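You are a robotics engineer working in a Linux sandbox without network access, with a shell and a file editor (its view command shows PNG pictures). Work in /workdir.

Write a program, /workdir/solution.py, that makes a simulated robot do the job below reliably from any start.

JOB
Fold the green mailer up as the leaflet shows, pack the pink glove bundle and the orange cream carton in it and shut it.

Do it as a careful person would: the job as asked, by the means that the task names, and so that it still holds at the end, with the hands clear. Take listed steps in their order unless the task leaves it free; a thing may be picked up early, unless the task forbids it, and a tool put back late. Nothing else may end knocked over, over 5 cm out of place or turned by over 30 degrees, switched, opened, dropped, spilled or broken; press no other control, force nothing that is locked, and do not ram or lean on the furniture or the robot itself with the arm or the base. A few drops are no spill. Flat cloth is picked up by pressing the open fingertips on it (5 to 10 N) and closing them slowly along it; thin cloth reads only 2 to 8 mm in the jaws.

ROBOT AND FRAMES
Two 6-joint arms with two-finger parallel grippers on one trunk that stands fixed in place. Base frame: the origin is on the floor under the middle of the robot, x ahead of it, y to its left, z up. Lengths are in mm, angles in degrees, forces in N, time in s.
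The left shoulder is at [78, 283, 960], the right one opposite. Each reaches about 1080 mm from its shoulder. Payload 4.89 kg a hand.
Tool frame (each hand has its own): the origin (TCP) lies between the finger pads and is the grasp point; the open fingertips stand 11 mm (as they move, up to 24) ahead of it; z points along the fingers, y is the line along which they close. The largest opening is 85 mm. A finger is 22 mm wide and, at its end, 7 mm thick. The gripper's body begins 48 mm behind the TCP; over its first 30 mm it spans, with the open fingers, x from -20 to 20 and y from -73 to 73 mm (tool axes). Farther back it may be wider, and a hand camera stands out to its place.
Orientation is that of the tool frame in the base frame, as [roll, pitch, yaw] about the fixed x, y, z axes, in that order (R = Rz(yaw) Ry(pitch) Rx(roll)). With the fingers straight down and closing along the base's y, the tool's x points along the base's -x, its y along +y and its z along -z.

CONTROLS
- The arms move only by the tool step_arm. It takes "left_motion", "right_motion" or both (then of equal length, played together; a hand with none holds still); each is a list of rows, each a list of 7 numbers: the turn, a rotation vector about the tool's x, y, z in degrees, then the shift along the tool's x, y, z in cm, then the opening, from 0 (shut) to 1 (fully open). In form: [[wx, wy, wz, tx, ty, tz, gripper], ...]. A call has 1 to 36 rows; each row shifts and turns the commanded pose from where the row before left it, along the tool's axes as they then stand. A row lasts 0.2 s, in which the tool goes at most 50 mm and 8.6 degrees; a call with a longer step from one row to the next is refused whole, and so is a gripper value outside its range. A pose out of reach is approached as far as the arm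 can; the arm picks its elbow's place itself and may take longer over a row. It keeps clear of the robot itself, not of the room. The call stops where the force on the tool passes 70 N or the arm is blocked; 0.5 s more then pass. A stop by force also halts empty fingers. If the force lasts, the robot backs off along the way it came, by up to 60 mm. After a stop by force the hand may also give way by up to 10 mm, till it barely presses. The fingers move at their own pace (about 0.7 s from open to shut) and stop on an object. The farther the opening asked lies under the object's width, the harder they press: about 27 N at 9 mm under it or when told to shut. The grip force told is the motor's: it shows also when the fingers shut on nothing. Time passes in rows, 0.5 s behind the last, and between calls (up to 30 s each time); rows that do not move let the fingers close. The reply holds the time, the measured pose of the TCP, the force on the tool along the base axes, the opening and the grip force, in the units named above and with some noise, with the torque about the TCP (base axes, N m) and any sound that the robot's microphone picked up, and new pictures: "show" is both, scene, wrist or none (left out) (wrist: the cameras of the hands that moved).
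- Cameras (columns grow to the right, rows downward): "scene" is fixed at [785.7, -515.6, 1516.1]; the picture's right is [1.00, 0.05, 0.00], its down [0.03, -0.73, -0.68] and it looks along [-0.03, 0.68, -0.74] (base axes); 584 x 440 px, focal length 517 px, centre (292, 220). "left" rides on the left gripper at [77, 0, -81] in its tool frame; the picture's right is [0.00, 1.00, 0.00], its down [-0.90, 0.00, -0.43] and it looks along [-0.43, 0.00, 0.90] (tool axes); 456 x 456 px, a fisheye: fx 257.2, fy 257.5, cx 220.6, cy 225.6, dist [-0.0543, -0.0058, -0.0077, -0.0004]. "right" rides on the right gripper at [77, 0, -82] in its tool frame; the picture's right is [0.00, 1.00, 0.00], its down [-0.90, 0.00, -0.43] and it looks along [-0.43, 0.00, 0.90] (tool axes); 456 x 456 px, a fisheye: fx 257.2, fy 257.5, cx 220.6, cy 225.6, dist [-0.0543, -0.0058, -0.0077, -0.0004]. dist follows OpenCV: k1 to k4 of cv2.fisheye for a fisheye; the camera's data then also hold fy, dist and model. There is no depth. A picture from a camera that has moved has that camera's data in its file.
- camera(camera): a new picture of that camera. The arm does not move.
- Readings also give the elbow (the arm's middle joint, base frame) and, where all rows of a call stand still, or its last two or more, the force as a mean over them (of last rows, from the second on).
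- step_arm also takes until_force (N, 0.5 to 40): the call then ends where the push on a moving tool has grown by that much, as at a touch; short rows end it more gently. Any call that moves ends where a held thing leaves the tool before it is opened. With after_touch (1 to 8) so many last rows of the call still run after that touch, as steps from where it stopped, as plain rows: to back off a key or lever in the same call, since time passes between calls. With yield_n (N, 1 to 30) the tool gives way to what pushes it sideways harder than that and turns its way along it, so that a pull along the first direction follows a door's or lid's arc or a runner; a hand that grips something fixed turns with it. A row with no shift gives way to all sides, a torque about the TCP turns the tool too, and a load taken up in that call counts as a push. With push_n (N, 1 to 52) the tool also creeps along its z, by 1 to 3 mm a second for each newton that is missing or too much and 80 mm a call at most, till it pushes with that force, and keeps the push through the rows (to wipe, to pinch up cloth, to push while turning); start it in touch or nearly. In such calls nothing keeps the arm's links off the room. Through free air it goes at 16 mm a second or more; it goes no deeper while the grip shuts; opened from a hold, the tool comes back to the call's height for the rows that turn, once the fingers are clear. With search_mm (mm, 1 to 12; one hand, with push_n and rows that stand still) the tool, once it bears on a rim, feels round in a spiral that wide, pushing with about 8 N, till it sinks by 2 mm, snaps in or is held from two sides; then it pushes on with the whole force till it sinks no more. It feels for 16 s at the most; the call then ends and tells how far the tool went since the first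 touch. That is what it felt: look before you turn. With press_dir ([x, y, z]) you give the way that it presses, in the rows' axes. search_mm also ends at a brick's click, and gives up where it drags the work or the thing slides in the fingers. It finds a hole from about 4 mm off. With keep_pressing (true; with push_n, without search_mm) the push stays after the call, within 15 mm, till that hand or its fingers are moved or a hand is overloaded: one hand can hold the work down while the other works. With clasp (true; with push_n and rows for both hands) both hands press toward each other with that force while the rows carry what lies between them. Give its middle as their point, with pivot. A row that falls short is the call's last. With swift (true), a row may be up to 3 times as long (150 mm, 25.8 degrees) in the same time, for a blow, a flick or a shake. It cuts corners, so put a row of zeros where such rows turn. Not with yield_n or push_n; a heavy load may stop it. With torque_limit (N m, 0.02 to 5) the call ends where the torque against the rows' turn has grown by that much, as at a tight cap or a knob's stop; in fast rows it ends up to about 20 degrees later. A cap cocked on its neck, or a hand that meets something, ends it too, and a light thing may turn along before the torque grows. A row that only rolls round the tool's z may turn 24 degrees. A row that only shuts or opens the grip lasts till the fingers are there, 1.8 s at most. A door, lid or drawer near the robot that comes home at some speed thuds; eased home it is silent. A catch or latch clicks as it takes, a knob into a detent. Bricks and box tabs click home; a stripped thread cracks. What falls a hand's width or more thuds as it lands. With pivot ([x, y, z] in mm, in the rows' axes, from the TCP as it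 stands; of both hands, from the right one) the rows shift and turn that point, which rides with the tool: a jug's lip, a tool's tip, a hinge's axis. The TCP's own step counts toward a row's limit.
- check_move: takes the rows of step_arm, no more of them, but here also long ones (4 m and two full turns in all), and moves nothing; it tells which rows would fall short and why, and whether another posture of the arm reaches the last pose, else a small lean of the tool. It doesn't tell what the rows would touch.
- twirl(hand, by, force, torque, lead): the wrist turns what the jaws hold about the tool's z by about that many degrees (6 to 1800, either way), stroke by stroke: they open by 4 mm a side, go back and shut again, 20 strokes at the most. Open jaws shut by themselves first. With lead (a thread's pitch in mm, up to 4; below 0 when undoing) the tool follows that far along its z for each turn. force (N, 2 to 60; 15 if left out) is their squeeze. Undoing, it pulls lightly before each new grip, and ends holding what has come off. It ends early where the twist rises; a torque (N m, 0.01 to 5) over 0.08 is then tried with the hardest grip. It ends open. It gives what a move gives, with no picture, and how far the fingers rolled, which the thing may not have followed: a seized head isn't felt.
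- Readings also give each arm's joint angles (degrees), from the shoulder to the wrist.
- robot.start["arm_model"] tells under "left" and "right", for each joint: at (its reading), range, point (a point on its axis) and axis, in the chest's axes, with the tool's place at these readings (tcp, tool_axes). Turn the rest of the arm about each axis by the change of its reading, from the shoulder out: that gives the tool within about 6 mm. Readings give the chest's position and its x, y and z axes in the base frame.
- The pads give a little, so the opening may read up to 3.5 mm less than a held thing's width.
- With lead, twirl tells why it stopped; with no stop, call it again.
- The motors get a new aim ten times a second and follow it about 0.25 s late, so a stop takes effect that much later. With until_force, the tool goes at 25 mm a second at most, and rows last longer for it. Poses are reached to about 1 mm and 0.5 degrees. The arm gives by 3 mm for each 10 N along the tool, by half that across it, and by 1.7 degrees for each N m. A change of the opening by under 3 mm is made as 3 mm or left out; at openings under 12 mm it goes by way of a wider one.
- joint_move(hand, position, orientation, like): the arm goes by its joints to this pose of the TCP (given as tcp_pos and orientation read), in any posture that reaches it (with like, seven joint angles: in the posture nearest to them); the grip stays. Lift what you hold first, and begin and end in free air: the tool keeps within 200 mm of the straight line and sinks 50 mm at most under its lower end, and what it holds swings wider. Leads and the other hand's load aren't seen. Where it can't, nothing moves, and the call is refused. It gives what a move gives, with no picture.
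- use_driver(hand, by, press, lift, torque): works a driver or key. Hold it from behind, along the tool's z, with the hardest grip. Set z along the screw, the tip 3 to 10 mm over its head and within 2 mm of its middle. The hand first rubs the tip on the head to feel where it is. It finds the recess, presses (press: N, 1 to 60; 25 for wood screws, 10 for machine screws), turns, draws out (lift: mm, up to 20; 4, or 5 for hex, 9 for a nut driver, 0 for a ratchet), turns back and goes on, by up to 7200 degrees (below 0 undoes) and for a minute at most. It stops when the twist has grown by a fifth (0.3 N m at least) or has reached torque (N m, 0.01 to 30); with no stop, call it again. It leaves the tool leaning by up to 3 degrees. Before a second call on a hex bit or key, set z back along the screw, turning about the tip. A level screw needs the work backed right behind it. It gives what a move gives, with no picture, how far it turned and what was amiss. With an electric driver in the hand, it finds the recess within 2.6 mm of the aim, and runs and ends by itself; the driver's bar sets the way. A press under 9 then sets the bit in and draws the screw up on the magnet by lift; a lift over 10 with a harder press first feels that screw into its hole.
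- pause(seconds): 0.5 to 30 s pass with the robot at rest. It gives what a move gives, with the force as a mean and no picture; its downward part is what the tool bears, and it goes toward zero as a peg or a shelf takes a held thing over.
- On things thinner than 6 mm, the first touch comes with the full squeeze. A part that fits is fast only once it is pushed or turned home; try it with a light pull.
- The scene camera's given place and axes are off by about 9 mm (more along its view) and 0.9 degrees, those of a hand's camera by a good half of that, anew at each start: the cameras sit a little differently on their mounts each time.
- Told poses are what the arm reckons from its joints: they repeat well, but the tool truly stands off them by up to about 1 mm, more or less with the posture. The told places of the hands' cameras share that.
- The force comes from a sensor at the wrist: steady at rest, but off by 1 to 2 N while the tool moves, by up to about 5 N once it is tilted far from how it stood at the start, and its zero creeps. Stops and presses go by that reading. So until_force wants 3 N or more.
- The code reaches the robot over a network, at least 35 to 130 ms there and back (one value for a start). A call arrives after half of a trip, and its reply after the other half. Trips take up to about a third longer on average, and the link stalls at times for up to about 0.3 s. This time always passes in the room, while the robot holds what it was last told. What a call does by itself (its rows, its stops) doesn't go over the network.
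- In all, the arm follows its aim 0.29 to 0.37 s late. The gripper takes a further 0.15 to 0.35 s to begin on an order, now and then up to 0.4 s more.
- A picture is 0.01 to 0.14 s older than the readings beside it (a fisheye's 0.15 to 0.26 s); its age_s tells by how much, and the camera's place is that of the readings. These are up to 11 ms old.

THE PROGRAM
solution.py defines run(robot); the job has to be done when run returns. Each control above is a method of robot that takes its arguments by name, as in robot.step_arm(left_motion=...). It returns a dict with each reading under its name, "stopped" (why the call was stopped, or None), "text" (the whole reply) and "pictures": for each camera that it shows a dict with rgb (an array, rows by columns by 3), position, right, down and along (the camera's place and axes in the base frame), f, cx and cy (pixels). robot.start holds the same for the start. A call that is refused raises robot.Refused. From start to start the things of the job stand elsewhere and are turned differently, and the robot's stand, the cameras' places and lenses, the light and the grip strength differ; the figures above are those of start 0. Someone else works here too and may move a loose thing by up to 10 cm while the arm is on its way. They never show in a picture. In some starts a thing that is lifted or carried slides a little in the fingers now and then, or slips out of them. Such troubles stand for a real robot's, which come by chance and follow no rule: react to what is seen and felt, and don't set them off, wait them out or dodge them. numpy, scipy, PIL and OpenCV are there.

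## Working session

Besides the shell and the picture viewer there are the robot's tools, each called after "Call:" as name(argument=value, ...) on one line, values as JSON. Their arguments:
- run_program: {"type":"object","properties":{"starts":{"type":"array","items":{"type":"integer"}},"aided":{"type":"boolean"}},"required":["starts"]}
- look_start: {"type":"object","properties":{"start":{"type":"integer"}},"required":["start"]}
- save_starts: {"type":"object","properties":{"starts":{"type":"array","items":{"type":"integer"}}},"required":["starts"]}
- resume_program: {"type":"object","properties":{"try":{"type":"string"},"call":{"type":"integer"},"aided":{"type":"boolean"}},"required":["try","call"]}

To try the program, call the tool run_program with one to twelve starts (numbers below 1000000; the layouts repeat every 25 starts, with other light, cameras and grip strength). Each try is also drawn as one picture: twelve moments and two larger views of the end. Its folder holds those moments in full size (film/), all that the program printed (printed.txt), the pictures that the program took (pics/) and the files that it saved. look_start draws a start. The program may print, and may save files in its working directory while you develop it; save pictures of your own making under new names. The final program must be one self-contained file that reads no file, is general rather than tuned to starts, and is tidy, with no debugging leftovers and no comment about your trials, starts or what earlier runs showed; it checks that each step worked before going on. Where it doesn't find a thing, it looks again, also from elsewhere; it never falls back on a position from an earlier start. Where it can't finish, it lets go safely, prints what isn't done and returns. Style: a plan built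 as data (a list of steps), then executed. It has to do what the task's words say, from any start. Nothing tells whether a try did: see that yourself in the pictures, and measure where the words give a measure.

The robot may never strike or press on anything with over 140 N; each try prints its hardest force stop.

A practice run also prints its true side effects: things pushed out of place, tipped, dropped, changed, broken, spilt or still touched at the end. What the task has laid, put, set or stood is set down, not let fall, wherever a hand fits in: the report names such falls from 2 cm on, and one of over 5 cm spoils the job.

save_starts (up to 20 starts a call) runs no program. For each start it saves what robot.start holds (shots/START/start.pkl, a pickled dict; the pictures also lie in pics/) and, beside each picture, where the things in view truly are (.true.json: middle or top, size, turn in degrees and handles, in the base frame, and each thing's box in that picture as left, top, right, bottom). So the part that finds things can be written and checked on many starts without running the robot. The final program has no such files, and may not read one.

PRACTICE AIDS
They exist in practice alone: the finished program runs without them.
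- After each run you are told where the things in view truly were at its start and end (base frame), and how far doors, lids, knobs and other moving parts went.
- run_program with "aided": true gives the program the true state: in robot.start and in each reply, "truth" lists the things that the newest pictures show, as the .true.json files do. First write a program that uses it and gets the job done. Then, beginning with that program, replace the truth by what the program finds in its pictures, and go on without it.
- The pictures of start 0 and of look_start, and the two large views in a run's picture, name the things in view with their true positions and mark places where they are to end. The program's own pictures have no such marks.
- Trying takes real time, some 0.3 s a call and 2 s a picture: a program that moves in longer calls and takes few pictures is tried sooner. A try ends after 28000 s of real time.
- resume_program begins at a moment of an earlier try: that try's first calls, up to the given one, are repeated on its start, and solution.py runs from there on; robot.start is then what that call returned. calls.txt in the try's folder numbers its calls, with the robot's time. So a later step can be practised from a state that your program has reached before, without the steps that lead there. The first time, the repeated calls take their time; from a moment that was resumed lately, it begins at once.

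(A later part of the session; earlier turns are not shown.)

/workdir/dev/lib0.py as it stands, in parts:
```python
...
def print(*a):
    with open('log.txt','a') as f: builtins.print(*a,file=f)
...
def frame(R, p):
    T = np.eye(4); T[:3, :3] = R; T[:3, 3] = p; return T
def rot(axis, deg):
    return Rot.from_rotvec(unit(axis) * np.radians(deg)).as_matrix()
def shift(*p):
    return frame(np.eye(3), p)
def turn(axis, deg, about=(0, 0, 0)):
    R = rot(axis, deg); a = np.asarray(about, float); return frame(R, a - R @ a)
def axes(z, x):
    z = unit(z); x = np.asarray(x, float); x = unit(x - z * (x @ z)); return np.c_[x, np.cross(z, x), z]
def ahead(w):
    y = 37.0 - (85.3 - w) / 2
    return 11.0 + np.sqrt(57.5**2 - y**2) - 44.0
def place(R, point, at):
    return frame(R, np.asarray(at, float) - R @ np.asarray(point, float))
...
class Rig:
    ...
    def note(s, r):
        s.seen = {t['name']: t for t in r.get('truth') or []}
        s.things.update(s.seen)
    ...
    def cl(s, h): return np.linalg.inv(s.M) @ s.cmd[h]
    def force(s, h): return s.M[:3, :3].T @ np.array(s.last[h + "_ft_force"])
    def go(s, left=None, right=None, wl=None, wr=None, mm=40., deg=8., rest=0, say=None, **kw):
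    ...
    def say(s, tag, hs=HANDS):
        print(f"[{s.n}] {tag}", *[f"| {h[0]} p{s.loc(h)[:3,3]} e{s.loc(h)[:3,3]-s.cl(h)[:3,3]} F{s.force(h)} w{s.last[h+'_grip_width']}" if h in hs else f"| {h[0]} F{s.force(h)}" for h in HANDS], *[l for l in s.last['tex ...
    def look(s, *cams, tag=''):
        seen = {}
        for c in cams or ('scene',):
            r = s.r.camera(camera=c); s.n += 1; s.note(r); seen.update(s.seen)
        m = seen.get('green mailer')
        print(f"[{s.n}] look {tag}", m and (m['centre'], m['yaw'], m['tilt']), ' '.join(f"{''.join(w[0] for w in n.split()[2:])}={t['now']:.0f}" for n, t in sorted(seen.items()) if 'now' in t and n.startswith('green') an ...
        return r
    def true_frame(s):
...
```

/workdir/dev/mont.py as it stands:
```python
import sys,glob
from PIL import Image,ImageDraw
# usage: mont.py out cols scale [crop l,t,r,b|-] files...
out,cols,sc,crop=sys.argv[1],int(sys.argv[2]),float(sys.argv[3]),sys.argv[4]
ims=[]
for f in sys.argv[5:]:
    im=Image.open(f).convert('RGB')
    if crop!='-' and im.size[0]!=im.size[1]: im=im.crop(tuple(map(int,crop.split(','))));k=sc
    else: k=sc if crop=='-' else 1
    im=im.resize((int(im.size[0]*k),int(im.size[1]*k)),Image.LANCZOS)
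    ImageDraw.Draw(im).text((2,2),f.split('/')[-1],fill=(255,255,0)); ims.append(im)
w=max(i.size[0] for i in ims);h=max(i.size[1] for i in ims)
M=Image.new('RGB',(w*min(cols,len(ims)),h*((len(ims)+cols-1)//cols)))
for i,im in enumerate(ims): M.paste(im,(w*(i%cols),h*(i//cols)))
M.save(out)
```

```bash
cd /workdir; for d in $(ls -d runs/* | tail -2); do echo $d; cat $d/log.txt; done
```

```text
runs/007_start14
frame [692.3 109.2 730. ] 36.53433199390927
   stopped: 2 row 7 (left hand): the force on the tool changed by
[3] hold | l p[45.9 -0.2 17.3] e[0. 0. 0.] F[-6.8  5.4 25.9] w85.7 | r F[0.5 0.2 0. ]
[5] down | l F[-6.4  4.3 26.1] | r p[-136.1  -29.5   25. ] e[-0.1  0.5  0.2] F[ 0.3 -0.2 -0.1] w0.0
   stopped: 6 row 11 (right hand): the force on the tool changed 
[6] edge | l F[-5.6  4.  25.6] | r p[-129.9  -29.8   25.2] e[0. 0. 0.] F[-1.7 -0.2  0.1] w0.0
r 62.394133113623724
[7] pre | l F[-4.4  2.4 24.6] | r p[-129.3  -29.8   25. ] e[-1.6  0.2  0.2] F[-6.4 -0.2  2. ] w0.0
[8] 45 | l F[ 2.8  0.9 24.1] | r p[-111.1  -30.5   67. ] e[-0.4 -0.5 -0.7] F[-0.4  0.4  0.1] w0.0
[9] top | l F[ 2.6  0.6 24.2] | r p[-68.7 -29.7  85.5] e[-0.3  0.3 -0.4] F[0.  0.2 0.5] w0.0
[10] look  ([696.0, 111.0, 731.0], -53.0, 0) fw=3 row=1
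[11] free | l F[ 2.4  0.4 24.2] | r p[-78.5 -29.7 110.9] e[-0.1  0.3 -0. ] F[ 0.2  0.3 -0.3] w0.0
[12] look  ([696.0, 111.0, 731.0], -53.0, 0) fw=3 row=1
runs/007_start18
frame [685.9  80.8 730. ] 40.97365431633745
   stopped: 2 row 7 (left hand): the force on the tool changed by
[3] hold | l p[46.1 -0.  16.7] e[0. 0. 0.] F[-5.4  5.7 24.5] w85.5 | r F[-0.   0.3  0. ]
[5] down | l F[-4.8  5.4 24.9] | r p[-136.6  -29.3   24.8] e[-0.6  0.7  0. ] F[0.1 0.2 0.2] w0.0
   stopped: 6 row 12 (right hand): the force on the tool changed 
[6] edge | l F[-4.6  5.2 24.9] | r p[-130.1  -29.2   25.2] e[0. 0. 0.] F[ 0.1  0.  -0.2] w0.0
r 62.533423765073024
[7] pre | l F[-4.1  2.  24. ] | r p[-129.4  -30.3   24.7] e[-1.6 -0.3 -0.1] F[-6.  -0.2  1.6] w0.0
[8] 45 | l F[-3.6  1.8 24. ] | r p[-111.   -30.7   67.2] e[-0.3 -0.7 -0.6] F[-0.2  0.3 -0.1] w0.0
[9] top | l F[-3.3  2.  24.2] | r p[-67.8 -30.3  85.5] e[ 0.6 -0.3 -0.6] F[-0.2  0.3  0.2] w0.0
[10] look  ([687.0, 81.0, 732.0], -49.0, 0) fw=1
[11] free | l F[-3.2  1.8 24.1] | r p[-78.1 -30.2 110.8] e[ 0.3 -0.2 -0.3] F[ 0.1  0.3 -0.4] w0.0
[12] look  ([687.0, 81.0, 732.0], -49.0, 0) fw=1
```

```bash
cd /workdir; cat > dev/e4.py <<'E'
TIP=24.4
def run(robot):
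    g = Rig(robot); g.M=frame(rot((0,0,1),36.534),(692.3,109.2,730))
    Z=np.array([0,0,1.]); o=np.array((-56.5,-30,0));u=np.array((-1.,0,0));R=axes(-Z,u)
    P=lambda r,z: place(R,(-11,0,TIP),o+u*r+Z*z)
    r=62.39-2.2
    g.go(right=P(r,0.4),rest=2,say='pre')
    def at(a):
        t=np.radians(a); return P(r*np.cos(t)+0.9*np.sin(t),1.35+r*np.sin(t)-0.9*np.cos(t))
    for a in (2,4,6,9,12,16,20,25,30,35,40,50,60,70):
        g.go(right=at(a),mm=2,rest=3,say=f'{a}'); g.look('right')
        print('   M',g.last['right_moment'],g.last['right_orientation'])
        if a>8 and g.things['green mailer front wall']['now']<4: break
E
cat dev/lib0.py dev/e4.py > solution.py
```

```text
(no output)
```

Call:
resume_program(try="007_start14", call=6, aided=true)

```text
start 14: the program ran to its end; ended at 24 s after 9 calls; force stops 0; side effects: mailer is still touched; picture: runs/008_start14/film.png
truly, at the start (base frame, mm): green mailer middle [692.0, 109.0, 731.0], turned -53.0 degrees; pink glove bundle middle [896.0, -92.0, 743.0], turned -47.0 degrees; green mailer inside top [696.0, 112.0, 733.0], turned -53.0 degrees; orange cream carton middle [998.0, 5.0, 743.0], turned -47.0 degrees; green mailer left back ear middle [697.0, 249.0, 731.0], turned to 0.0 degrees (shut 90.0, open 0.0); green mailer left lid wing middle [773.0, 294.0, 731.0], turned to 0.0 degrees (shut 90.0, open 0.0); green mailer left wall top middle [600.0, 234.0, 731.0], turned to 0.0 degrees (shut 90.0, open 0.0); green mailer left outer wall middle [621.0, 206.0, 731.0], turned to -0.0 degrees (shut 90.0, open 0.0); green mailer left inner wall middle [580.0, 261.0, 731.0], turned to 0.0 degrees (shut 90.0, open 0.0); green mailer back wall middle [763.0, 162.0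, 731.0], turned to -0.0 degrees (shut 90.0, open 0.0); green mailer lid middle [833.0, 213.0, 731.0], turned to -0.0 degrees (shut 90.0, open 0.0); green mailer tuck flap middle [899.0, 262.0, 731.0], turned to -0.0 degrees (shut 90.0, open 0.0); green mailer left front ear middle [557.0, 146.0, 731.0], turned to -0.0 degrees (shut 90.0, open 0.0); green mailer right lid wing middle [893.0, 133.0, 731.0], turned to 0.0 degrees (shut 90.0, open 0.0); green mailer right back ear middle [827.0, 72.0, 731.0], turned to 0.0 degrees (shut 90.0, open 0.0); green mailer front wall middle [622.0, 57.0, 731.0], turned to 0.0 degrees (shut 90.0, open 0.0)
truly, at the end (base frame, mm): green mailer middle [694.0, 110.0, 732.0], turned -53.0 degrees; pink glove bundle middle [896.0, -92.0, 743.0], turned -47.0 degrees; green mailer inside top [697.0, 112.0, 733.0], turned -53.0 degrees; orange cream carton middle [998.0, 5.0, 743.0], turned -47.0 degrees; green mailer back wall middle [764.0, 162.0, 732.0], turned to 0.0 degrees (shut 90.0, open 0.0); green mailer front wall middle [624.0, 57.0, 732.0], turned to 1.2 degrees (shut 90.0, open 0.0); green mailer right front ear middle [690.0, -30.0, 732.0], turned to 0.0 degrees (shut 90.0, open 0.0); green mailer right back ear middle [829.0, 73.0, 732.0], turned to 0.0 degrees (shut 90.0, open 0.0); green mailer left back ear middle [697.0, 249.0, 732.0], turned to 0.0 degrees (shut 90.0, open 0.0); green mailer right outer wall middle [766.0, 13.0, 732.0], turned to 0.0 degrees (shut 90.0, open 0.0); green mailer left outer wall middle [622.0, 206.0, 732.0], turned to 0.0 degrees (shut 90.0, open 0.0); green mailer lid middle [833.0, 214.0, 732.0], turned to -0.0 degrees (shut 90.0, open 0.0); green mailer left front ear middle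 [558.0, 146.0, 732.0], turned to 0.0 degrees (shut 90.0, open 0.0); green mailer right wall top middle [786.0, -15.0, 732.0], turned to 0.0 degrees (shut 90.0, open 0.0); green mailer left wall top middle [601.0, 234.0, 732.0], turned to 0.0 degrees (shut 90.0, open 0.0); green mailer right lid wing middle [894.0, 134.0, 732.0], turned to 0.0 degrees (shut 90.0, open 0.0)
truly, parts that move: green mailer left back ear turns from 90 (shut) to 0 (open) degrees: 0 at the start, 0 to 0 on the way, 0 at the end; green mailer left lid wing turns from 90 (shut) to 0 (open) degrees: 0 at the start, 0 to 0 on the way, 0 at the end; green mailer left wall top turns from 90 (shut) to 0 (open) degrees: 0 at the start, 0 to 0 on the way, 0 at the end; green mailer left outer wall turns from 90 (shut) to 0 (open) degrees: -0 at the start, -0 to -0 on the way, 0 at the end; green mailer left inner wall turns from 90 (shut) to 0 (open) degrees: 0 at the start, 0 to 0 on the way, 0 at the end; green mailer back wall turns from 90 (shut) to 0 (open) degrees: -0 at the start, -0 to 0.1 on the way, 0 at the end; green mailer lid turns from 90 (shut) to 0 (open) degrees: -0 at the start, -0 to -0 on the way, -0 at the end; green mailer tuck flap turns from 90 (shut) to 0 (open) degrees: -0 at the start, -0 to -0 on the way, -0 at the end
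```

```bash
cd /workdir; d=$(ls -d runs/* | tail -1); cat $d/log.txt; python3 dev/mont.py tmp/a.png 3 1 - $(ls $d/pics/*right.png | tail -6)
```

```text
[1] pre | l F[-4.6  2.3 24.5] | r p[-129.4  -30.1   24.8] e[-1.7 -0.1  0. ] F[-7.6 -0.6  2.5] w0.0
[2] 2 | l F[-3.8  2.3 24.7] | r p[-128.8  -30.1   25.9] e[-1.2 -0.1 -1.1] F[-6.1 -0.6 -0.2] w0.0
[3] look  ([694.0, 109.0, 732.0], -53.0, 0) fw=1
   M [-0.13, 0.07, 0.02] [-179.8, -0.2, -143.4]
[4] 4 | l F[-4.2  2.  24.2] | r p[-128.9  -30.    28. ] e[-1.3  0.  -1.1] F[-3.6 -0.3 -0.9] w0.0
[5] look  ([694.0, 109.0, 732.0], -53.0, 0) fw=2
   M [-0.12, 0.03, -0.01] [-179.8, 0.0, -143.4]
[6] 6 | l F[-4.  2. 25.] | r p[-127.2  -29.8   31. ] e[ 0.2  0.2 -0.1] F[-0.2  0.5  0. ] w0.0
[7] look  ([694.0, 110.0, 732.0], -53.0, 0) fw=1
   M [-0.04, -0.09, 0.0] [-179.9, 0.2, -143.4]
[8] 9 | l F[-3.9  1.9 24.1] | r p[-127.   -29.8   33.6] e[ 0.1  0.2 -0.7] F[-0.5  0.1  0.1] w0.0
[9] look  ([694.0, 110.0, 732.0], -53.0, 0) fw=1
   M [0.02, -0.08, -0.01] [-179.9, 0.2, -143.4]
```

View /workdir/tmp/a.png

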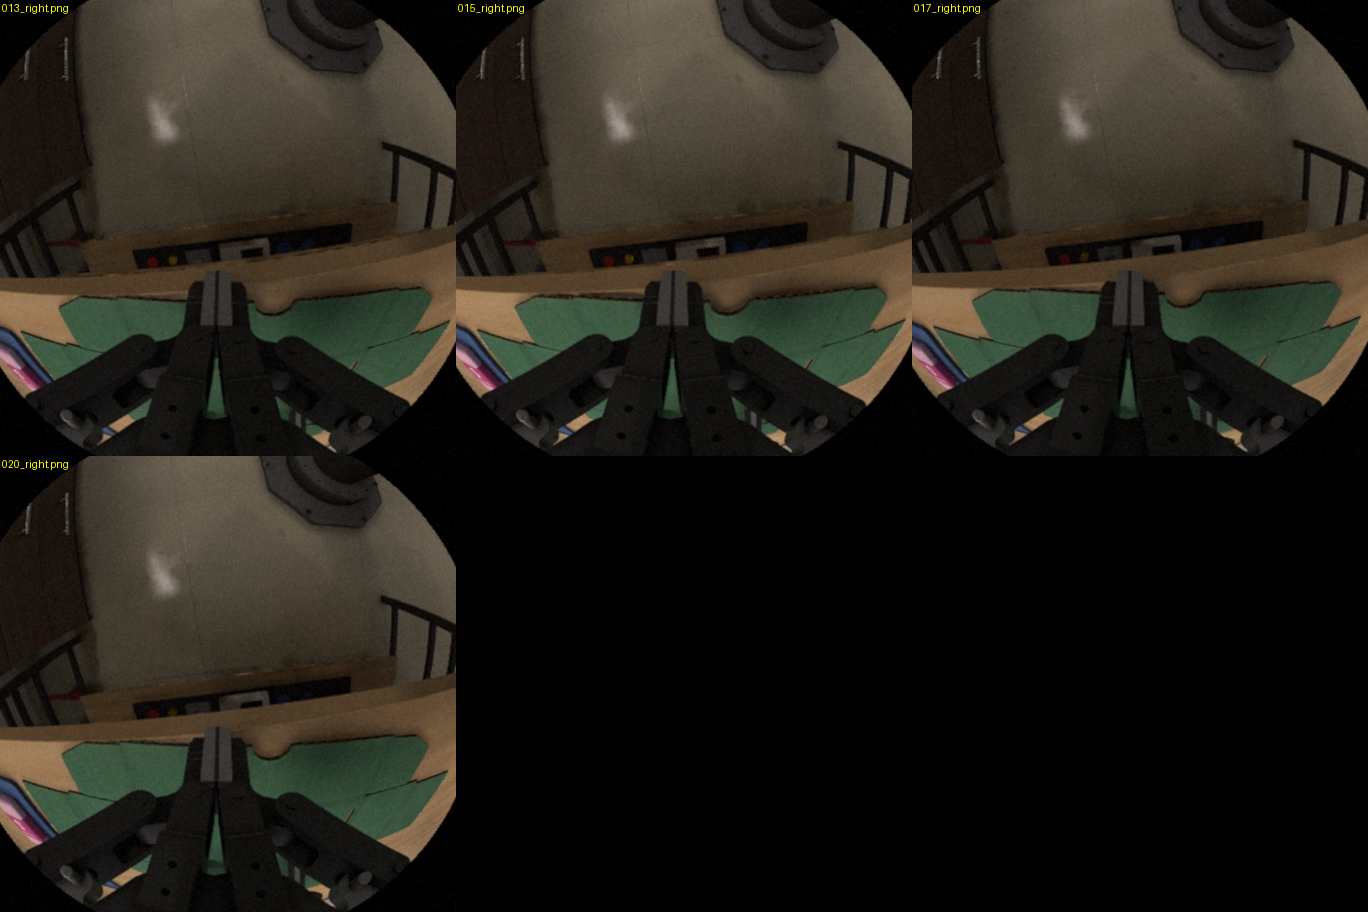

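```bash
cd /workdir; cat > dev/e4.py <<'E'
TIP=24.4
def run(robot):
    g = Rig(robot); g.M=frame(rot((0,0,1),36.534),(692.3,109.2,730))
    Z=np.array([0,0,1.]); o=np.array((-56.5,-30,0));u=np.array((-1.,0,0))
    def test(name,R,pt,w,z0,slide=True):
        P=lambda r,z: place(R,pt,o+u*r+Z*z)
        g.go(right=shift(-6,0,30)@g.cl('right'))
        g.go(right=[P(68,35),P(68,8)],wr=w)
        g.go(right=P(68,z0),mm=3,rest=3,say=name+' down')
        g.go(right=P(55,z0),mm=0.8,until_force=3)
        r=((g.cl('right')@[*pt,1])[:3]-o)@u; print('r',r); r-=2.2
        g.go(right=P(r,z0),rest=3,say='pre')
        if slide:
            for s in (-3,-3,3,3): g.go(right=shift(0,s,0)@g.cl('right'),mm=1,say=f'slide{s}')
        return P,r
    test('side',axes(-Z,u),(-11,0,TIP),0,0.7)
    R=axes(-Z,(0,-1,0)); print(R)
    test('back',R,(0,-7.5,TIP),0,0.7)
    R=rot((0,1,0),-6)@R
    test('pad',R,(0,42.6,11),85,1.3)
    P,r=test('pad',R,(0,42.6,11),85,1.2,False)
    def at(a):
        t=np.radians(a); return P(r*np.cos(t),1.3+r*np.sin(t))
    for a in (3,6,10,20,30):
        g.go(right=at(a),mm=2,rest=3,say=f'{a}'); g.look('right')
        if a>8 and g.things['green mailer front wall']['now']<4: break
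E
cat dev/lib0.py dev/e4.py > solution.py
```

```text
(no output)
```

Call:
resume_program(try="007_start14", call=6, aided=true)

```text
start 14: the program ran to its end; ended at 79 s after 42 calls; force stops 0; side effects: mailer is still touched; mailer front is still touched; picture: runs/009_start14/film.png
truly, at the start (base frame, mm): green mailer middle [692.0, 109.0, 731.0], turned -53.0 degrees; pink glove bundle middle [896.0, -92.0, 743.0], turned -47.0 degrees; green mailer inside top [696.0, 112.0, 733.0], turned -53.0 degrees; orange cream carton middle [998.0, 5.0, 743.0], turned -47.0 degrees; green mailer left back ear middle [697.0, 249.0, 731.0], turned to 0.0 degrees (shut 90.0, open 0.0); green mailer left lid wing middle [773.0, 294.0, 731.0], turned to 0.0 degrees (shut 90.0, open 0.0); green mailer left wall top middle [600.0, 234.0, 731.0], turned to 0.0 degrees (shut 90.0, open 0.0); green mailer left outer wall middle [621.0, 206.0, 731.0], turned to -0.0 degrees (shut 90.0, open 0.0); green mailer left inner wall middle [580.0, 261.0, 731.0], turned to 0.0 degrees (shut 90.0, open 0.0); green mailer back wall middle [763.0, 162.0, 731.0], turned to -0.0 degrees (shut 90.0, open 0.0); green mailer lid middle [833.0, 213.0, 731.0], turned to -0.0 degrees (shut 90.0, open 0.0); green mailer tuck flap middle [899.0, 262.0, 731.0], turned to -0.0 degrees (shut 90.0, open 0.0); green mailer left front ear middle [557.0, 146.0, 731.0], turned to -0.0 degrees (shut 90.0, open 0.0); green mailer right lid wing middle [893.0, 133.0, 731.0], turned to 0.0 degrees (shut 90.0, open 0.0); green mailer right back ear middle [827.0, 72.0, 731.0], turned to 0.0 degrees (shut 90.0, open 0.0); green mailer front wall middle [622.0, 57.0,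 731.0], turned to 0.0 degrees (shut 90.0, open 0.0)
truly, at the end (base frame, mm): green mailer middle [697.0, 111.0, 736.0], turned -53.0 degrees; pink glove bundle middle [896.0, -92.0, 743.0], turned -47.0 degrees; green mailer inside top [700.0, 113.0, 738.0], turned -53.0 degrees; orange cream carton middle [998.0, 5.0, 743.0], turned -47.0 degrees; green mailer front wall middle [628.0, 59.0, 751.0], turned to 12.9 degrees (shut 90.0, open 0.0); green mailer back wall middle [767.0, 164.0, 731.0], turned to 5.1 degrees (shut 90.0, open 0.0); green mailer right front ear middle [696.0, -28.0, 751.0], turned to 0.0 degrees (shut 90.0, open 0.0); green mailer right back ear middle [832.0, 76.0, 731.0], turned to 0.0 degrees (shut 90.0, open 0.0); green mailer left back ear middle [699.0, 251.0, 731.0], turned to 0.0 degrees (shut 90.0, open 0.0); green mailer right outer wall middle [769.0, 15.0, 737.0], turned to 1.0 degrees (shut 90.0, open 0.0); green mailer left outer wall middle [624.0, 206.0, 737.0], turned to 1.0 degrees (shut 90.0, open 0.0); green mailer lid middle [835.0, 216.0, 732.0], turned to -0.0 degrees (shut 90.0, open 0.0); green mailer left front ear middle [562.0, 147.0, 751.0], turned to 0.0 degrees (shut 90.0, open 0.0); green mailer right wall top middle [791.0, -12.0, 738.0], turned to -0.0 degrees (shut 90.0, open 0.0); green mailer left wall top middle [603.0, 234.0, 738.0], turned to -0.0 degrees (shut 90.0, open 0.0); green mailer left lid wing middle [775.0, 296.0, 732.0], turned to 0.0 degrees (shut 90.0, open 0.0)
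truly, parts that move: green mailer left back ear turns from 90 (shut) to 0 (open) degrees: 0 at the start, 0 to 0 on the way, 0 at the end; green mailer left lid wing turns from 90 (shut) to 0 (open) degrees: 0 at the start, 0 to 0 on the way, 0 at the end; green mailer left wall top turns from 90 (shut) to 0 (open) degrees: 0 at the start, 0 to 0 on the way, -0 at the end; green mailer left outer wall turns from 90 (shut) to 0 (open) degrees: -0 at the start, -0 to 1 on the way, 1 at the end; green mailer left inner wall turns from 90 (shut) to 0 (open) degrees: 0 at the start, 0 to 0 on the way, 0 at the end; green mailer back wall turns from 90 (shut) to 0 (open) degrees: -0 at the start, -0 to 5.1 on the way, 5.1 at the end; green mailer lid turns from 90 (shut) to 0 (open) degrees: -0 at the start, -0 to -0 on the way, -0 at the end; green mailer tuck flap turns from 90 (shut) to 0 (open) degrees: -0 at the start, -0 to -0 on the way, -0 at the end
```

```bash
cd /workdir; d=$(ls -d runs/* | tail -1); cat $d/log.txt
```

```text
[3] side down | l F[-5.8  3.9 25.5] | r p[-135.1  -30.    25.1] e[0.4 0.  0. ] F[0.4 0.2 0.3] w0.0
   stopped: 4 row 11 (right hand): the force on the tool changed 
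r 62.72643467088841
[5] pre | l F[-4.8  3.4 24.9] | r p[-129.5  -30.2   24.9] e[-1.5 -0.2 -0.2] F[-5.6 -0.3 -0.1] w0.0
[6] slide-3 | l F[-3.6  2.  24.4] | r p[-128.7  -32.2   24.8] e[-0.6  0.8 -0.3] F[-3.9  1.9  0.2] w0.0
[7] slide-3 | l F[-2.6  2.2 24.4] | r p[-128.6  -35.4   24.6] e[-0.5  0.6 -0.5] F[-4.1  2.2  0.3] w0.0
[8] slide3 | l F[-2.9  1.9 24.3] | r p[-128.3  -34.    24.7] e[-0.3 -1.  -0.4] F[-2.4 -0.5  0.3] w0.0
[9] slide3 | l F[-2.6  2.3 24.4] | r p[-128.5  -30.6   24.8] e[-0.5 -0.6 -0.3] F[-3.4 -1.4  0.4] w0.0
[[ 0. -1. -0.]
 [-1.  0. -0.]
 [ 0.  0. -1.]]
[12] back down | l F[-3.2  1.9 24.5] | r p[-131.7  -30.1   25.3] e[ 0.3 -0.1  0.2] F[0.1 0.3 0.3] w0.0
   stopped: 13 row 13 (right hand): the force on the tool changed 
r 59.624557749868586
[14] pre | l F[-2.9  2.3 24.4] | r p[-122.9  -30.    25.1] e[-1.5 -0.   0. ] F[-5.3 -0.2 -0.3] w0.0
[15] slide-3 | l F[-1.7  1.5 24. ] | r p[-122.8  -32.5   25. ] e[-1.3  0.5 -0.1] F[-2.9  2.4  0. ] w0.0
[16] slide-3 | l F[-1.6  0.9 23.9] | r p[-122.4  -35.9   24.6] e[-1.   0.1 -0.5] F[-3.8  2.4  0.2] w0.0
[17] slide3 | l F[-1.5  1.  23.9] | r p[-122.4  -34.    25. ] e[-1.  -1.  -0.1] F[-3.8 -1.1 -0.8] w0.0
[18] slide3 | l F[-1.1  1.1 23.9] | r p[-122.2  -30.8   24.7] e[-0.8 -0.8 -0.4] F[-2.6 -2.3  0.1] w0.0
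[21] pad down | l F[-1.   1.2 23.9] | r p[-83.1 -30.3  17.3] e[ 0.2 -0.3  0.6] F[0.  0.2 0.7] w85.3
   stopped: 22 row 13 (right hand): the force on the tool changed 
r 59.861050459735466
[23] pre | l F[-0.9  1.4 23.9] | r p[-74.7 -30.1  16.6] e[-1.7 -0.1 -0.1] F[-6.1 -1.2  0.3] w85.3
[24] slide-3 | l F[-0.1  0.8 23.7] | r p[-74.5 -31.9  16.8] e[-1.6  1.1  0.1] F[-4.1  3.   0.4] w85.3
[25] slide-3 | l F[-0.1  0.9 23.1] | r p[-74.3 -34.7  16.8] e[-1.3  1.3  0.1] F[-4.4  3.1  0.4] w85.3
[26] slide3 | l F[-0.1  1.1 23.7] | r p[-74.2 -34.4  16.8] e[-1.3 -1.4  0.1] F[-5.2 -2.4  0.6] w85.3
[27] slide3 | l F[ 0.7  1.4 23.3] | r p[-74.  -31.7  16.8] e[-1.1 -1.7  0.1] F[-5.3 -3.7  0.1] w85.3
[30] pad down | l F[ 0.   0.9 24.1] | r p[-83.1 -30.2  16.5] e[ 0.2 -0.2 -0.1] F[-0.5 -0.5  0.2] w85.3
   stopped: 31 row 14 (right hand): the force on the tool changed 
r 59.42341480018217
[32] pre | l F[ 0.3  1.  24.2] | r p[-73.9 -30.   16. ] e[-1.4 -0.  -0.6] F[-7.9  0.9 -0.3] w85.3
[33] 3 | l F[ 0.3  1.4 24.3] | r p[-74.1 -29.8  18.4] e[-1.6  0.2 -1.3] F[-6.  -0.4 -0.4] w85.3
[34] look  ([695.0, 110.0, 732.0], -53.0, 0) fw=3
[35] 6 | l F[ 0.2  1.  24.1] | r p[-73.7 -29.9  21.1] e[-1.5  0.1 -1.6] F[-7.   0.5 -0.5] w85.3
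[36] look  ([696.0, 110.0, 732.0], -53.0, 1) fw=4
[37] 10 | l F[ 0.7  1.3 24.4] | r p[-73.6 -29.8  24.9] e[-2.   0.2 -1.7] F[-7.1  0.4 -0.2] w85.3
[38] look  ([696.0, 110.0, 733.0], -53.0, 2) bw=2 fw=4
[39] 20 | l F[ 1.5  1.  23.9] | r p[-72.2 -30.1  34.6] e[-3.2 -0.1 -1.7] F[-10.6  -0.1  -0.3] w85.7
[40] look  ([696.0, 110.0, 735.0], -53.0, 4) bw=4 fw=8 low=1 row=1
[41] 30 | l F[ 3.2  1.  23.9] | r p[-68.9 -30.6  43.8] e[-4.  -0.6 -1.5] F[-14.2  -1.    0.5] w85.7
[42] look  ([697.0, 111.0, 736.0], -53.0, 5) bw=5 fw=13 low=1 row=1
```

```bash
cd /workdir; cat > dev/e5.py <<'E'
TIP=24.4
def run(robot):
    g = Rig(robot); g.true_frame()
    Z=np.array([0,0,1.])
    def mv(h,p,**k): return g.go(**{h:p},**k)
    def hold(h,R,xy,w,N):
        P=lambda z: place(R,(0,0,ahead(w)),(*xy,z))
        g.go(**{h:[P(60),P(14)],'w'+h[0]:w})
        mv(h,P(-5),until_force=5,mm=2)
        mv(h,g.cl(h),rest=4,push_n=N,keep_pressing=True,press_dir=[float(v) for v in R.T@-Z],say='hold')
    RH=axes((-0.45,0,-1),(1,0,0))
    hold('left',RH,(20,0),85,8)
    mv('left',shift(-45,0,0)@g.cl('left'),mm=6); mv('left',shift(0,0,30)@g.cl('left'))
    g.things={}; g.look('left'); g.true_frame()
    hold('left',RH,(20,0),85,25)
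    h='right';o=np.array((-56.5,-30,0));u=np.array((-1.,0,0));L=62.5;d=14;tau=45
    ta=np.radians(tau);R=axes(-Z*np.cos(ta)-u*np.sin(ta),u)
    R=axes(R[:,2],-u)
    def at(a,off=0):
        t=np.radians(a); e=u*np.cos(t)+Z*np.sin(t); n=u*np.sin(t)-Z*np.cos(t)
        if a<90-tau: return place(R,(11,0,TIP-d),o+Z*1.35+e*(L+off)+n*1.35)
        return place(R,(11,0,TIP),o+Z*1.35+e*(L+off-d)+n*1.35)
    g.go(right=[at(30,60),at(-6,30),at(-6)],wr=0,rest=5,say='start'); F0=g.force(h)
    cur=-6
    for a in (3,6,10,15,-3,20,30,45,60,45,30,15,0,60,90,70,50,30,90,120,145,120,100,80,145,165,120,95):
        mv(h,[at(b) for b in np.linspace(cur,a,2+abs(a-cur)//5)[1:]],mm=6,rest=6); cur=a
        F=g.force(h)-F0; t=np.radians(a); e=u*np.cos(t)+Z*np.sin(t); n=u*np.sin(t)-Z*np.cos(t)
        r=robot.camera(camera='left'); g.note(r)
        print(a,'fw',g.seen.get('green mailer front wall',{}).get('now'),'ear',g.seen.get('green mailer left front ear',{}).get('now'),'tilt',g.things['green mailer']['tilt'],f'Fn {F@n:.2f} Fr {F@e:.2f} M {(F@n)*(L if a<45 else L-d)/1000:.3f}',g.force('left'))
        if np.linalg.norm(F)>25: break
E
cat dev/lib0.py dev/e5.py > solution.py
```

```text
(no output)
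```

Call:
run_program(starts=[19,18], aided=true)

```text
start 19: the program ran to its end; ended at 105 s after 62 calls; force stops 0; side effects: mailer is still touched; mailer front is still touched; picture: runs/010_start19/film.png
truly, at the start (base frame, mm): green mailer middle [672.0, 123.0, 731.0], turned -43.0 degrees; pink glove bundle middle [915.0, -111.0, 743.0], turned -45.0 degrees; green mailer inside top [675.0, 126.0, 733.0], turned -43.0 degrees; orange cream carton middle [1014.0, -12.0, 743.0], turned -45.0 degrees; green mailer left lid wing middle [719.0, 319.0, 731.0], turned to 0.0 degrees (shut 90.0, open 0.0); green mailer left back ear middle [651.0, 262.0, 731.0], turned to 0.0 degrees (shut 90.0, open 0.0); green mailer left inner wall middle [534.0, 253.0, 731.0], turned to 0.0 degrees (shut 90.0, open 0.0); green mailer left wall top middle [559.0, 230.0, 731.0], turned to 0.0 degrees (shut 90.0, open 0.0); green mailer lid middle [792.0, 250.0, 731.0], turned to -0.0 degrees (shut 90.0, open 0.0); green mailer left outer wall middle [585.0, 206.0, 731.0], turned to -0.0 degrees (shut 90.0, open 0.0); green mailer back wall middle [732.0, 187.0, 731.0], turned to -0.0 degrees (shut 90.0, open 0.0); green mailer tuck flap middle [848.0, 310.0, 731.0], turned to -0.0 degrees (shut 90.0, open 0.0); green mailer left front ear middle [532.0, 136.0, 731.0], turned to -0.0 degrees (shut 90.0, open 0.0); stock card middle [959.0, -479.0, 851.0], turned -131.0 degrees; green mailer right lid wing middle [865.0, 181.0, 731.0], turned to 0.0 degrees (shut 90.0, open 0.0); green mailer right back ear middle [811.0, 111.0, 731.0], turned to 0.0 degrees (shut 90.0, open 0.0)
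truly, at the end (base frame, mm): green mailer middle [650.0, 97.0, 731.0], turned -42.0 degrees; pink glove bundle middle [915.0, -111.0, 743.0], turned -45.0 degrees; green mailer inside top [652.0, 100.0, 733.0], turned -42.0 degrees; orange cream carton middle [1014.0, -12.0, 743.0], turned -45.0 degrees; green mailer front wall middle [631.0, 77.0, 742.0], turned to 160.1 degrees (shut 90.0, open 0.0); green mailer right front ear middle [693.0, 9.0, 764.0], turned to -74.2 degrees (shut 90.0, open 0.0); green mailer back wall middle [709.0, 163.0, 732.0], turned to 0.0 degrees (shut 90.0, open 0.0); green mailer right outer wall middle [739.0, 17.0, 732.0], turned to 0.2 degrees (shut 90.0, open 0.0); green mailer left front ear middle [557.0, 132.0, 764.0], turned to -74.2 degrees (shut 90.0, open 0.0); green mailer left outer wall middle [560.0, 178.0, 732.0], turned to 0.2 degrees (shut 90.0, open 0.0); green mailer left back ear middle [626.0, 235.0, 732.0], turned to 0.0 degrees (shut 90.0, open 0.0); green mailer right back ear middle [789.0, 88.0, 732.0], turned to 0.0 degrees (shut 90.0, open 0.0); green mailer right wall top middle [764.0, -6.0, 732.0], turned to -0.0 degrees (shut 90.0, open 0.0); green mailer lid middle [766.0, 227.0, 732.0], turned to -0.0 degrees (shut 90.0, open 0.0); green mailer left wall top middle [535.0, 201.0, 732.0], turned to -0.0 degrees (shut 90.0, open 0.0); green mailer right inner wall middle [790.0, -29.0, 732.0], turned to -0.0 degrees (shut 90.0, open 0.0)
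truly, parts that move: green mailer left lid wing turns from 90 (shut) to 0 (open) degrees: 0 at the start, 0 to 0 on the way, 0 at the end; green mailer left back ear turns from 90 (shut) to 0 (open) degrees: 0 at the start, 0 to 0 on the way, 0 at the end; green mailer left inner wall turns from 90 (shut) to 0 (open) degrees: 0 at the start, 0 to 0 on the way, 0 at the end; green mailer left wall top turns from 90 (shut) to 0 (open) degrees: 0 at the start, 0 to 0 on the way, -0 at the end; green mailer lid turns from 90 (shut) to 0 (open) degrees: -0 at the start, -0 to -0 on the way, -0 at the end; green mailer left outer wall turns from 90 (shut) to 0 (open) degrees: -0 at the start, -0 to 0.2 on the way, 0.2 at the end; green mailer back wall turns from 90 (shut) to 0 (open) degrees: -0 at the start, -0 to 0.5 on the way, 0 at the end; green mailer tuck flap turns from 90 (shut) to 0 (open) degrees: -0 at the start, -0 to -0 on the way, -0 at the end

start 18: the program ran to its end; ended at 57 s after 36 calls; force stops 0; side effects: bench is still touched; mailer is still touched; picture: runs/010_start18/film.png
truly, at the start (base frame, mm): green mailer middle [686.0, 81.0, 731.0], turned -49.0 degrees; pink glove bundle middle [914.0, -154.0, 743.0], turned -121.0 degrees; green mailer inside top [689.0, 83.0, 733.0], turned -49.0 degrees; orange cream carton middle [1033.0, -227.0, 743.0], turned -121.0 degrees; green mailer left back ear middle [679.0, 221.0, 731.0], turned to 0.0 degrees (shut 90.0, open 0.0); green mailer left wall top middle [584.0, 198.0, 731.0], turned to 0.0 degrees (shut 90.0, open 0.0); green mailer left inner wall middle [562.0, 223.0, 731.0], turned to 0.0 degrees (shut 90.0, open 0.0); green mailer left outer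 wall middle [607.0, 171.0, 731.0], turned to -0.0 degrees (shut 90.0, open 0.0); green mailer left lid wing middle [752.0, 271.0, 731.0], turned to 0.0 degrees (shut 90.0, open 0.0); green mailer left front ear middle [549.0, 107.0, 731.0], turned to -0.0 degrees (shut 90.0, open 0.0); green mailer back wall middle [753.0, 139.0, 731.0], turned to -0.0 degrees (shut 90.0, open 0.0); green mailer lid middle [818.0, 195.0, 731.0], turned to -0.0 degrees (shut 90.0, open 0.0); green mailer front wall middle [620.0, 23.0, 731.0], turned to 0.0 degrees (shut 90.0, open 0.0); stock card middle [959.0, -550.0, 851.0], turned -131.0 degrees; green mailer tuck flap middle [880.0, 249.0, 731.0], turned to -0.0 degrees (shut 90.0, open 0.0); green mailer right back ear middle [824.0, 55.0, 731.0], turned to 0.0 degrees (shut 90.0, open 0.0)
truly, at the end (base frame, mm): green mailer middle [661.0, 57.0, 731.0], turned -48.0 degrees; pink glove bundle middle [914.0, -154.0, 743.0], turned -121.0 degrees; green mailer inside top [664.0, 60.0, 733.0], turned -48.0 degrees; orange cream carton middle [1033.0, -227.0, 743.0], turned -121.0 degrees; green mailer front wall middle [599.0, 1.0, 746.0], turned to 27.4 degrees (shut 90.0, open 0.0); green mailer back wall middle [727.0, 116.0, 731.0], turned to 0.0 degrees (shut 90.0, open 0.0); green mailer right front ear middle [673.0, -81.0, 745.0], turned to 0.0 degrees (shut 90.0, open 0.0); green mailer left outer wall middle [581.0, 146.0, 732.0], turned to 0.0 degrees (shut 90.0, open 0.0); green mailer right outer wall middle [741.0, -32.0, 732.0], turned to 0.0 degrees (shut 90.0, open 0.0); green mailer left back ear middle [652.0, 197.0, 732.0], turned to 0.0 degrees (shut 90.0, open 0.0); green mailer right back ear middle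 [799.0, 33.0, 732.0], turned to 0.0 degrees (shut 90.0, open 0.0); green mailer left front ear middle [526.0, 83.0, 745.0], turned to 0.0 degrees (shut 90.0, open 0.0); green mailer lid middle [791.0, 173.0, 731.0], turned to 0.0 degrees (shut 90.0, open 0.0); green mailer left wall top middle [558.0, 172.0, 732.0], turned to -0.0 degrees (shut 90.0, open 0.0); green mailer right wall top middle [765.0, -58.0, 732.0], turned to -0.0 degrees (shut 90.0, open 0.0); green mailer left lid wing middle [724.0, 248.0, 732.0], turned to 0.0 degrees (shut 90.0, open 0.0)
truly, parts that move: green mailer left back ear turns from 90 (shut) to 0 (open) degrees: 0 at the start, 0 to 0 on the way, 0 at the end; green mailer left wall top turns from 90 (shut) to 0 (open) degrees: 0 at the start, 0 to 0 on the way, -0 at the end; green mailer left inner wall turns from 90 (shut) to 0 (open) degrees: 0 at the start, 0 to 0 on the way, 0 at the end; green mailer left outer wall turns from 90 (shut) to 0 (open) degrees: -0 at the start, -0 to -0 on the way, 0 at the end; green mailer left lid wing turns from 90 (shut) to 0 (open) degrees: 0 at the start, 0 to 0 on the way, 0 at the end; green mailer left front ear turns from 90 (shut) to 0 (open) degrees: -0 at the start, -0 to -0 on the way, 0 at the end; green mailer back wall turns from 90 (shut) to 0 (open) degrees: -0 at the start, -0 to -0 on the way, 0 at the end; green mailer lid turns from 90 (shut) to 0 (open) degrees: -0 at the start, -0 to -0 on the way, 0 at the end
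```

```bash
cd /workdir; for d in $(ls -d runs/* | tail -2); do echo $d; cat $d/log.txt; done
```

```text
runs/010_start18
frame [685.9  80.8 730. ] 40.97365431633745
   stopped: 2 row 7 (left hand): the force on the tool changed by
[3] hold | l p[24.4  0.2 17.4] e[0. 0. 0.] F[-1.2  1.5  6.7] w85.3 | r F[-0.   0.1 -0.1]
[6] look  ([659.0, 56.0, 732.0], -49.0, 0) 
frame [659.3  56.2 730. ] 41.42918349866156
   stopped: 8 row 5 (left hand): the force on the tool changed by
[9] hold | l p[24.8  0.4 16.8] e[0. 0. 0.] F[-4.5  6.4 25.2] w85.5 | r F[-0.2  0.4  0.3]
[10] start | l F[-3.8  5.8 24.4] | r p[-140.1  -29.5   -6.4] e[-6.4  0.5  0.5] F[-20.7   1.    2. ] w0.0
3 fw 0.0 ear 0.0 tilt 0 Fn 11.80 Fr -4.05 M 0.738 [-4.3  5.8 24.9]
6 fw 0.0 ear 0.0 tilt 0 Fn 10.42 Fr -4.21 M 0.651 [-4.   5.8 24.7]
10 fw 0.0 ear 0.0 tilt 0 Fn 13.45 Fr -2.64 M 0.840 [-4.2  5.7 24.7]
15 fw 3.2 ear 0.0 tilt 0 Fn 8.79 Fr 0.34 M 0.549 [-3.9  5.4 24.6]
-3 fw 1.2 ear 0.0 tilt 0 Fn -10.26 Fr -1.01 M -0.641 [-3.1  4.5 23.7]
20 fw 16.2 ear 0.0 tilt 0 Fn -1.01 Fr -16.23 M -0.063 [-0.9  3.4 23.3]
30 fw 26.8 ear 0.0 tilt 0 Fn -4.65 Fr -15.46 M -0.291 [-2.3  3.3 24.6]
45 fw 42.4 ear 0.0 tilt 0 Fn -9.60 Fr -14.69 M -0.465 [-2.   3.1 24.5]
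60 fw 56.4 ear 0.0 tilt 0 Fn -13.11 Fr -11.38 M -0.636 [-1.7  3.1 24.6]
45 fw 43.6 ear 0.0 tilt 0 Fn -12.03 Fr -15.99 M -0.583 [-1.8  2.9 24.3]
30 fw 29.0 ear 0.0 tilt 0 Fn -9.04 Fr -18.25 M -0.565 [-1.8  2.8 24.2]
15 fw 27.4 ear 0.0 tilt 0 Fn -3.77 Fr -20.25 M -0.236 [-1.7  2.9 24.2]
0 fw 27.4 ear 0.0 tilt 0 Fn -26.50 Fr -12.21 M -1.656 [ 0.3  2.6 25.1]
runs/010_start19
frame [671.8 123.2 730. ] 46.60443542638368
   stopped: 2 row 7 (left hand): the force on the tool changed by
[3] hold | l p[25.4 -0.2 17. ] e[0. 0. 0.] F[-1.6 -0.   7.8] w85.2 | r F[-0.2 -0.2 -0.3]
[6] look  ([648.0, 97.0, 731.0], -42.0, 0) 
frame [647.5  96.6 730. ] 47.55421046381715
   stopped: 8 row 6 (left hand): the force on the tool changed by
[9] hold | l p[24.5  0.3 16.5] e[0. 0. 0.] F[-4.6  4.5 24.9] w85.6 | r F[-0.1 -0.1  0.1]
[10] start | l F[-4.7  3.7 24.7] | r p[-133.4  -29.7   -6. ] e[0.3 0.3 0.9] F[ 0.5 -0.9 -0.7] w0.0
3 fw 3.7 ear 0.0 tilt 0 Fn 2.69 Fr 1.65 M 0.168 [-4.3  3.7 24.5]
6 fw 6.6 ear 0.0 tilt 0 Fn 2.85 Fr 1.33 M 0.178 [-4.3  3.4 24.6]
10 fw 10.1 ear 0.0 tilt 0 Fn 3.23 Fr -0.08 M 0.202 [-4.1  3.4 24.3]
15 fw 14.4 ear 0.0 tilt 0 Fn 3.65 Fr 0.49 M 0.228 [-3.7  3.2 24.7]
-3 fw 1.2 ear 0.0 tilt 0 Fn -0.18 Fr -0.43 M -0.011 [-3.6  2.9 24.2]
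20 fw 18.2 ear 0.0 tilt 1 Fn 4.08 Fr 0.38 M 0.255 [-3.1  2.5 24.9]
30 fw 27.9 ear 0.0 tilt 0 Fn 4.40 Fr -0.17 M 0.275 [-2.9  2.3 24.6]
45 fw 44.0 ear 0.0 tilt 0 Fn 3.04 Fr -1.49 M 0.147 [-2.5  2.  23.6]
60 fw 58.4 ear 0.0 tilt 0 Fn 3.97 Fr 0.56 M 0.193 [-2.3  1.7 23.6]
45 fw 45.0 ear 0.0 tilt 0 Fn 0.13 Fr 0.70 M 0.006 [-2.3  1.6 23.9]
30 fw 30.1 ear 0.0 tilt 0 Fn -0.82 Fr -0.02 M -0.051 [-2.4  1.5 24.1]
15 fw 28.7 ear 0.0 tilt 0 Fn -0.39 Fr -0.67 M -0.024 [-2.1  1.4 24. ]
0 fw 28.7 ear 0.0 tilt 0 Fn -0.40 Fr -0.23 M -0.025 [-2.2  1.4 23.8]
60 fw 58.1 ear 0.0 tilt 0 Fn 3.78 Fr -2.55 M 0.184 [-2.   1.  24.1]
90 fw 87.3 ear 0.0 tilt 0 Fn 3.61 Fr -0.50 M 0.175 [-1.7  1.1 23.9]
70 fw 68.2 ear 0.0 tilt 0 Fn 0.52 Fr 0.30 M 0.025 [-1.8  1.1 23.7]
50 fw 49.6 ear 0.0 tilt 0 Fn -0.49 Fr -0.41 M -0.024 [-1.9  0.9 23.7]
30 fw 45.4 ear 0.0 tilt 0 Fn -1.02 Fr -0.37 M -0.064 [-1.7  1.1 23.5]
90 fw 87.7 ear 0.0 tilt 0 Fn 3.26 Fr -0.40 M 0.158 [-1.7  1.1 23.7]
120 fw 116.4 ear 0.0 tilt 0 Fn 3.35 Fr 1.99 M 0.163 [-1.6  0.7 23.6]
145 fw 138.6 ear -7.5 tilt 0 Fn 11.68 Fr -1.68 M 0.566 [-1.1  0.3 22.6]
120 fw 117.2 ear -1.3 tilt 0 Fn 0.56 Fr -0.33 M 0.027 [-1.  -0.2 24.2]
100 fw 97.8 ear -1.3 tilt 0 Fn -0.03 Fr 0.51 M -0.001 [-0.9  0.1 24.3]
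80 fw 78.6 ear -1.3 tilt 0 Fn -1.10 Fr -0.40 M -0.054 [-1.1  0.3 23.9]
145 fw 139.1 ear -8.7 tilt 0 Fn 12.50 Fr -2.51 M 0.606 [-0.1  0.4 23.3]
165 fw 160.1 ear -74.2 tilt 0 Fn 26.04 Fr -8.72 M 1.263 [ 1.3  1.1 24.9]
```

```bash
cd /workdir
cat > dev/e6.py <<'E'
TIP=24.4
def run(robot):
    g = Rig(robot); g.M=frame(rot((0,0,1),47.554),(647.5,96.6,730))
    Z=np.array([0,0,1.])
    def mv(h,p,**k): return g.go(**{h:p},**k)
    h='right';o=np.array((-56.5,-30,0));u=np.array((-1.,0,0));L=62.5;d=14;tau=45
    ta=np.radians(tau);R=axes(-Z*np.cos(ta)-u*np.sin(ta),-u)
    def at(a,off=0):
        t=np.radians(a); e=u*np.cos(t)+Z*np.sin(t); n=u*np.sin(t)-Z*np.cos(t)
        return place(R,(11,0,TIP),o+Z*1.35+e*(L+off-d)+n*1.35)
    def arc(a,b,**k): mv(h,[at(c) for c in np.linspace(a,b,2+abs(a-b)//8)[1:]],mm=8,**k)
    g.look('left',tag='120'); arc(120,50,rest=3); g.look('left',tag='free')
    arc(50,120,rest=4,say='in'); g.last=robot.pause(seconds=30); g.say('30s'); g.look('left'); arc(120,50,rest=3,say='out'); g.look('left',tag='after 30 s')
    for i in range(4): arc(50,120); arc(120,50)
    g.look('left',tag='after cycles')
    robot.pause(seconds=20); g.look('left',tag='later')
    arc(50,134,rest=4,say='in'); g.look('left'); arc(134,50,rest=3); g.look('left',tag='free')
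    # right front ear, about its hinge as it now stands
    fw=g.things['green mailer front wall']['now']
    W=turn((0,1,0),fw,(-56.5,0,1.35))
    up=W[:3,:3]@(-1,0,0); inn=W[:3,:3]@(0,0,1); out=np.array((0,-1.,0)); hp=(W@(-56.5-22,-85,1.35,1))[:3]
    RE=axes((-0.1,0.35,-1),(0,-1,0))
    def ear(a,r=40):
        t=np.radians(a); e=out*np.cos(t)+inn*np.sin(t); n=out*np.sin(t)-inn*np.cos(t)
        off=11*abs(RE[:,0]@n)+7.5*abs(RE[:,1]@n)
        return place(RE,(0,0,TIP),hp+e*r+n*(1.35+off))
    g.go(left=shift(0,0,30)@g.cl('left'))
    RH=axes((0,-0.45,-1),(0,1,0)); P=lambda z: place(RH,(0,0,11),(0,65,z))
    g.go(left=[shift(0,30,60)@g.cl('left'),P(90),P(14)]); mv('left',P(-5),until_force=5,mm=2)
    mv('left',g.cl('left'),rest=4,push_n=20,keep_pressing=True,press_dir=[float(v) for v in RH.T@-Z],say='hold')
    g.go(right=[shift(-40,0,40)@g.cl('right'),ear(-25)],say='ear start')
    lo=-25
    for top in (90,130,150,165,175):
        mv(h,[ear(a) for a in np.arange(lo,top+.1,5)],mm=6,until_force=12); mv(h,g.cl(h),rest=3,say=f'ear{top}'); g.look('left')
        lo=20
        mv(h,[ear(a) for a in np.arange(top,lo-.1,-5)],mm=6,rest=3); g.look('left',tag='free')
E
cat dev/lib0.py dev/e6.py > solution.py; sed -n 48,51p runs/010_start19/calls.txt
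```

```text
48 80.6 s camera
49 84.0 s step_arm
50 84.1 s camera
51 87.3 s step_arm
```

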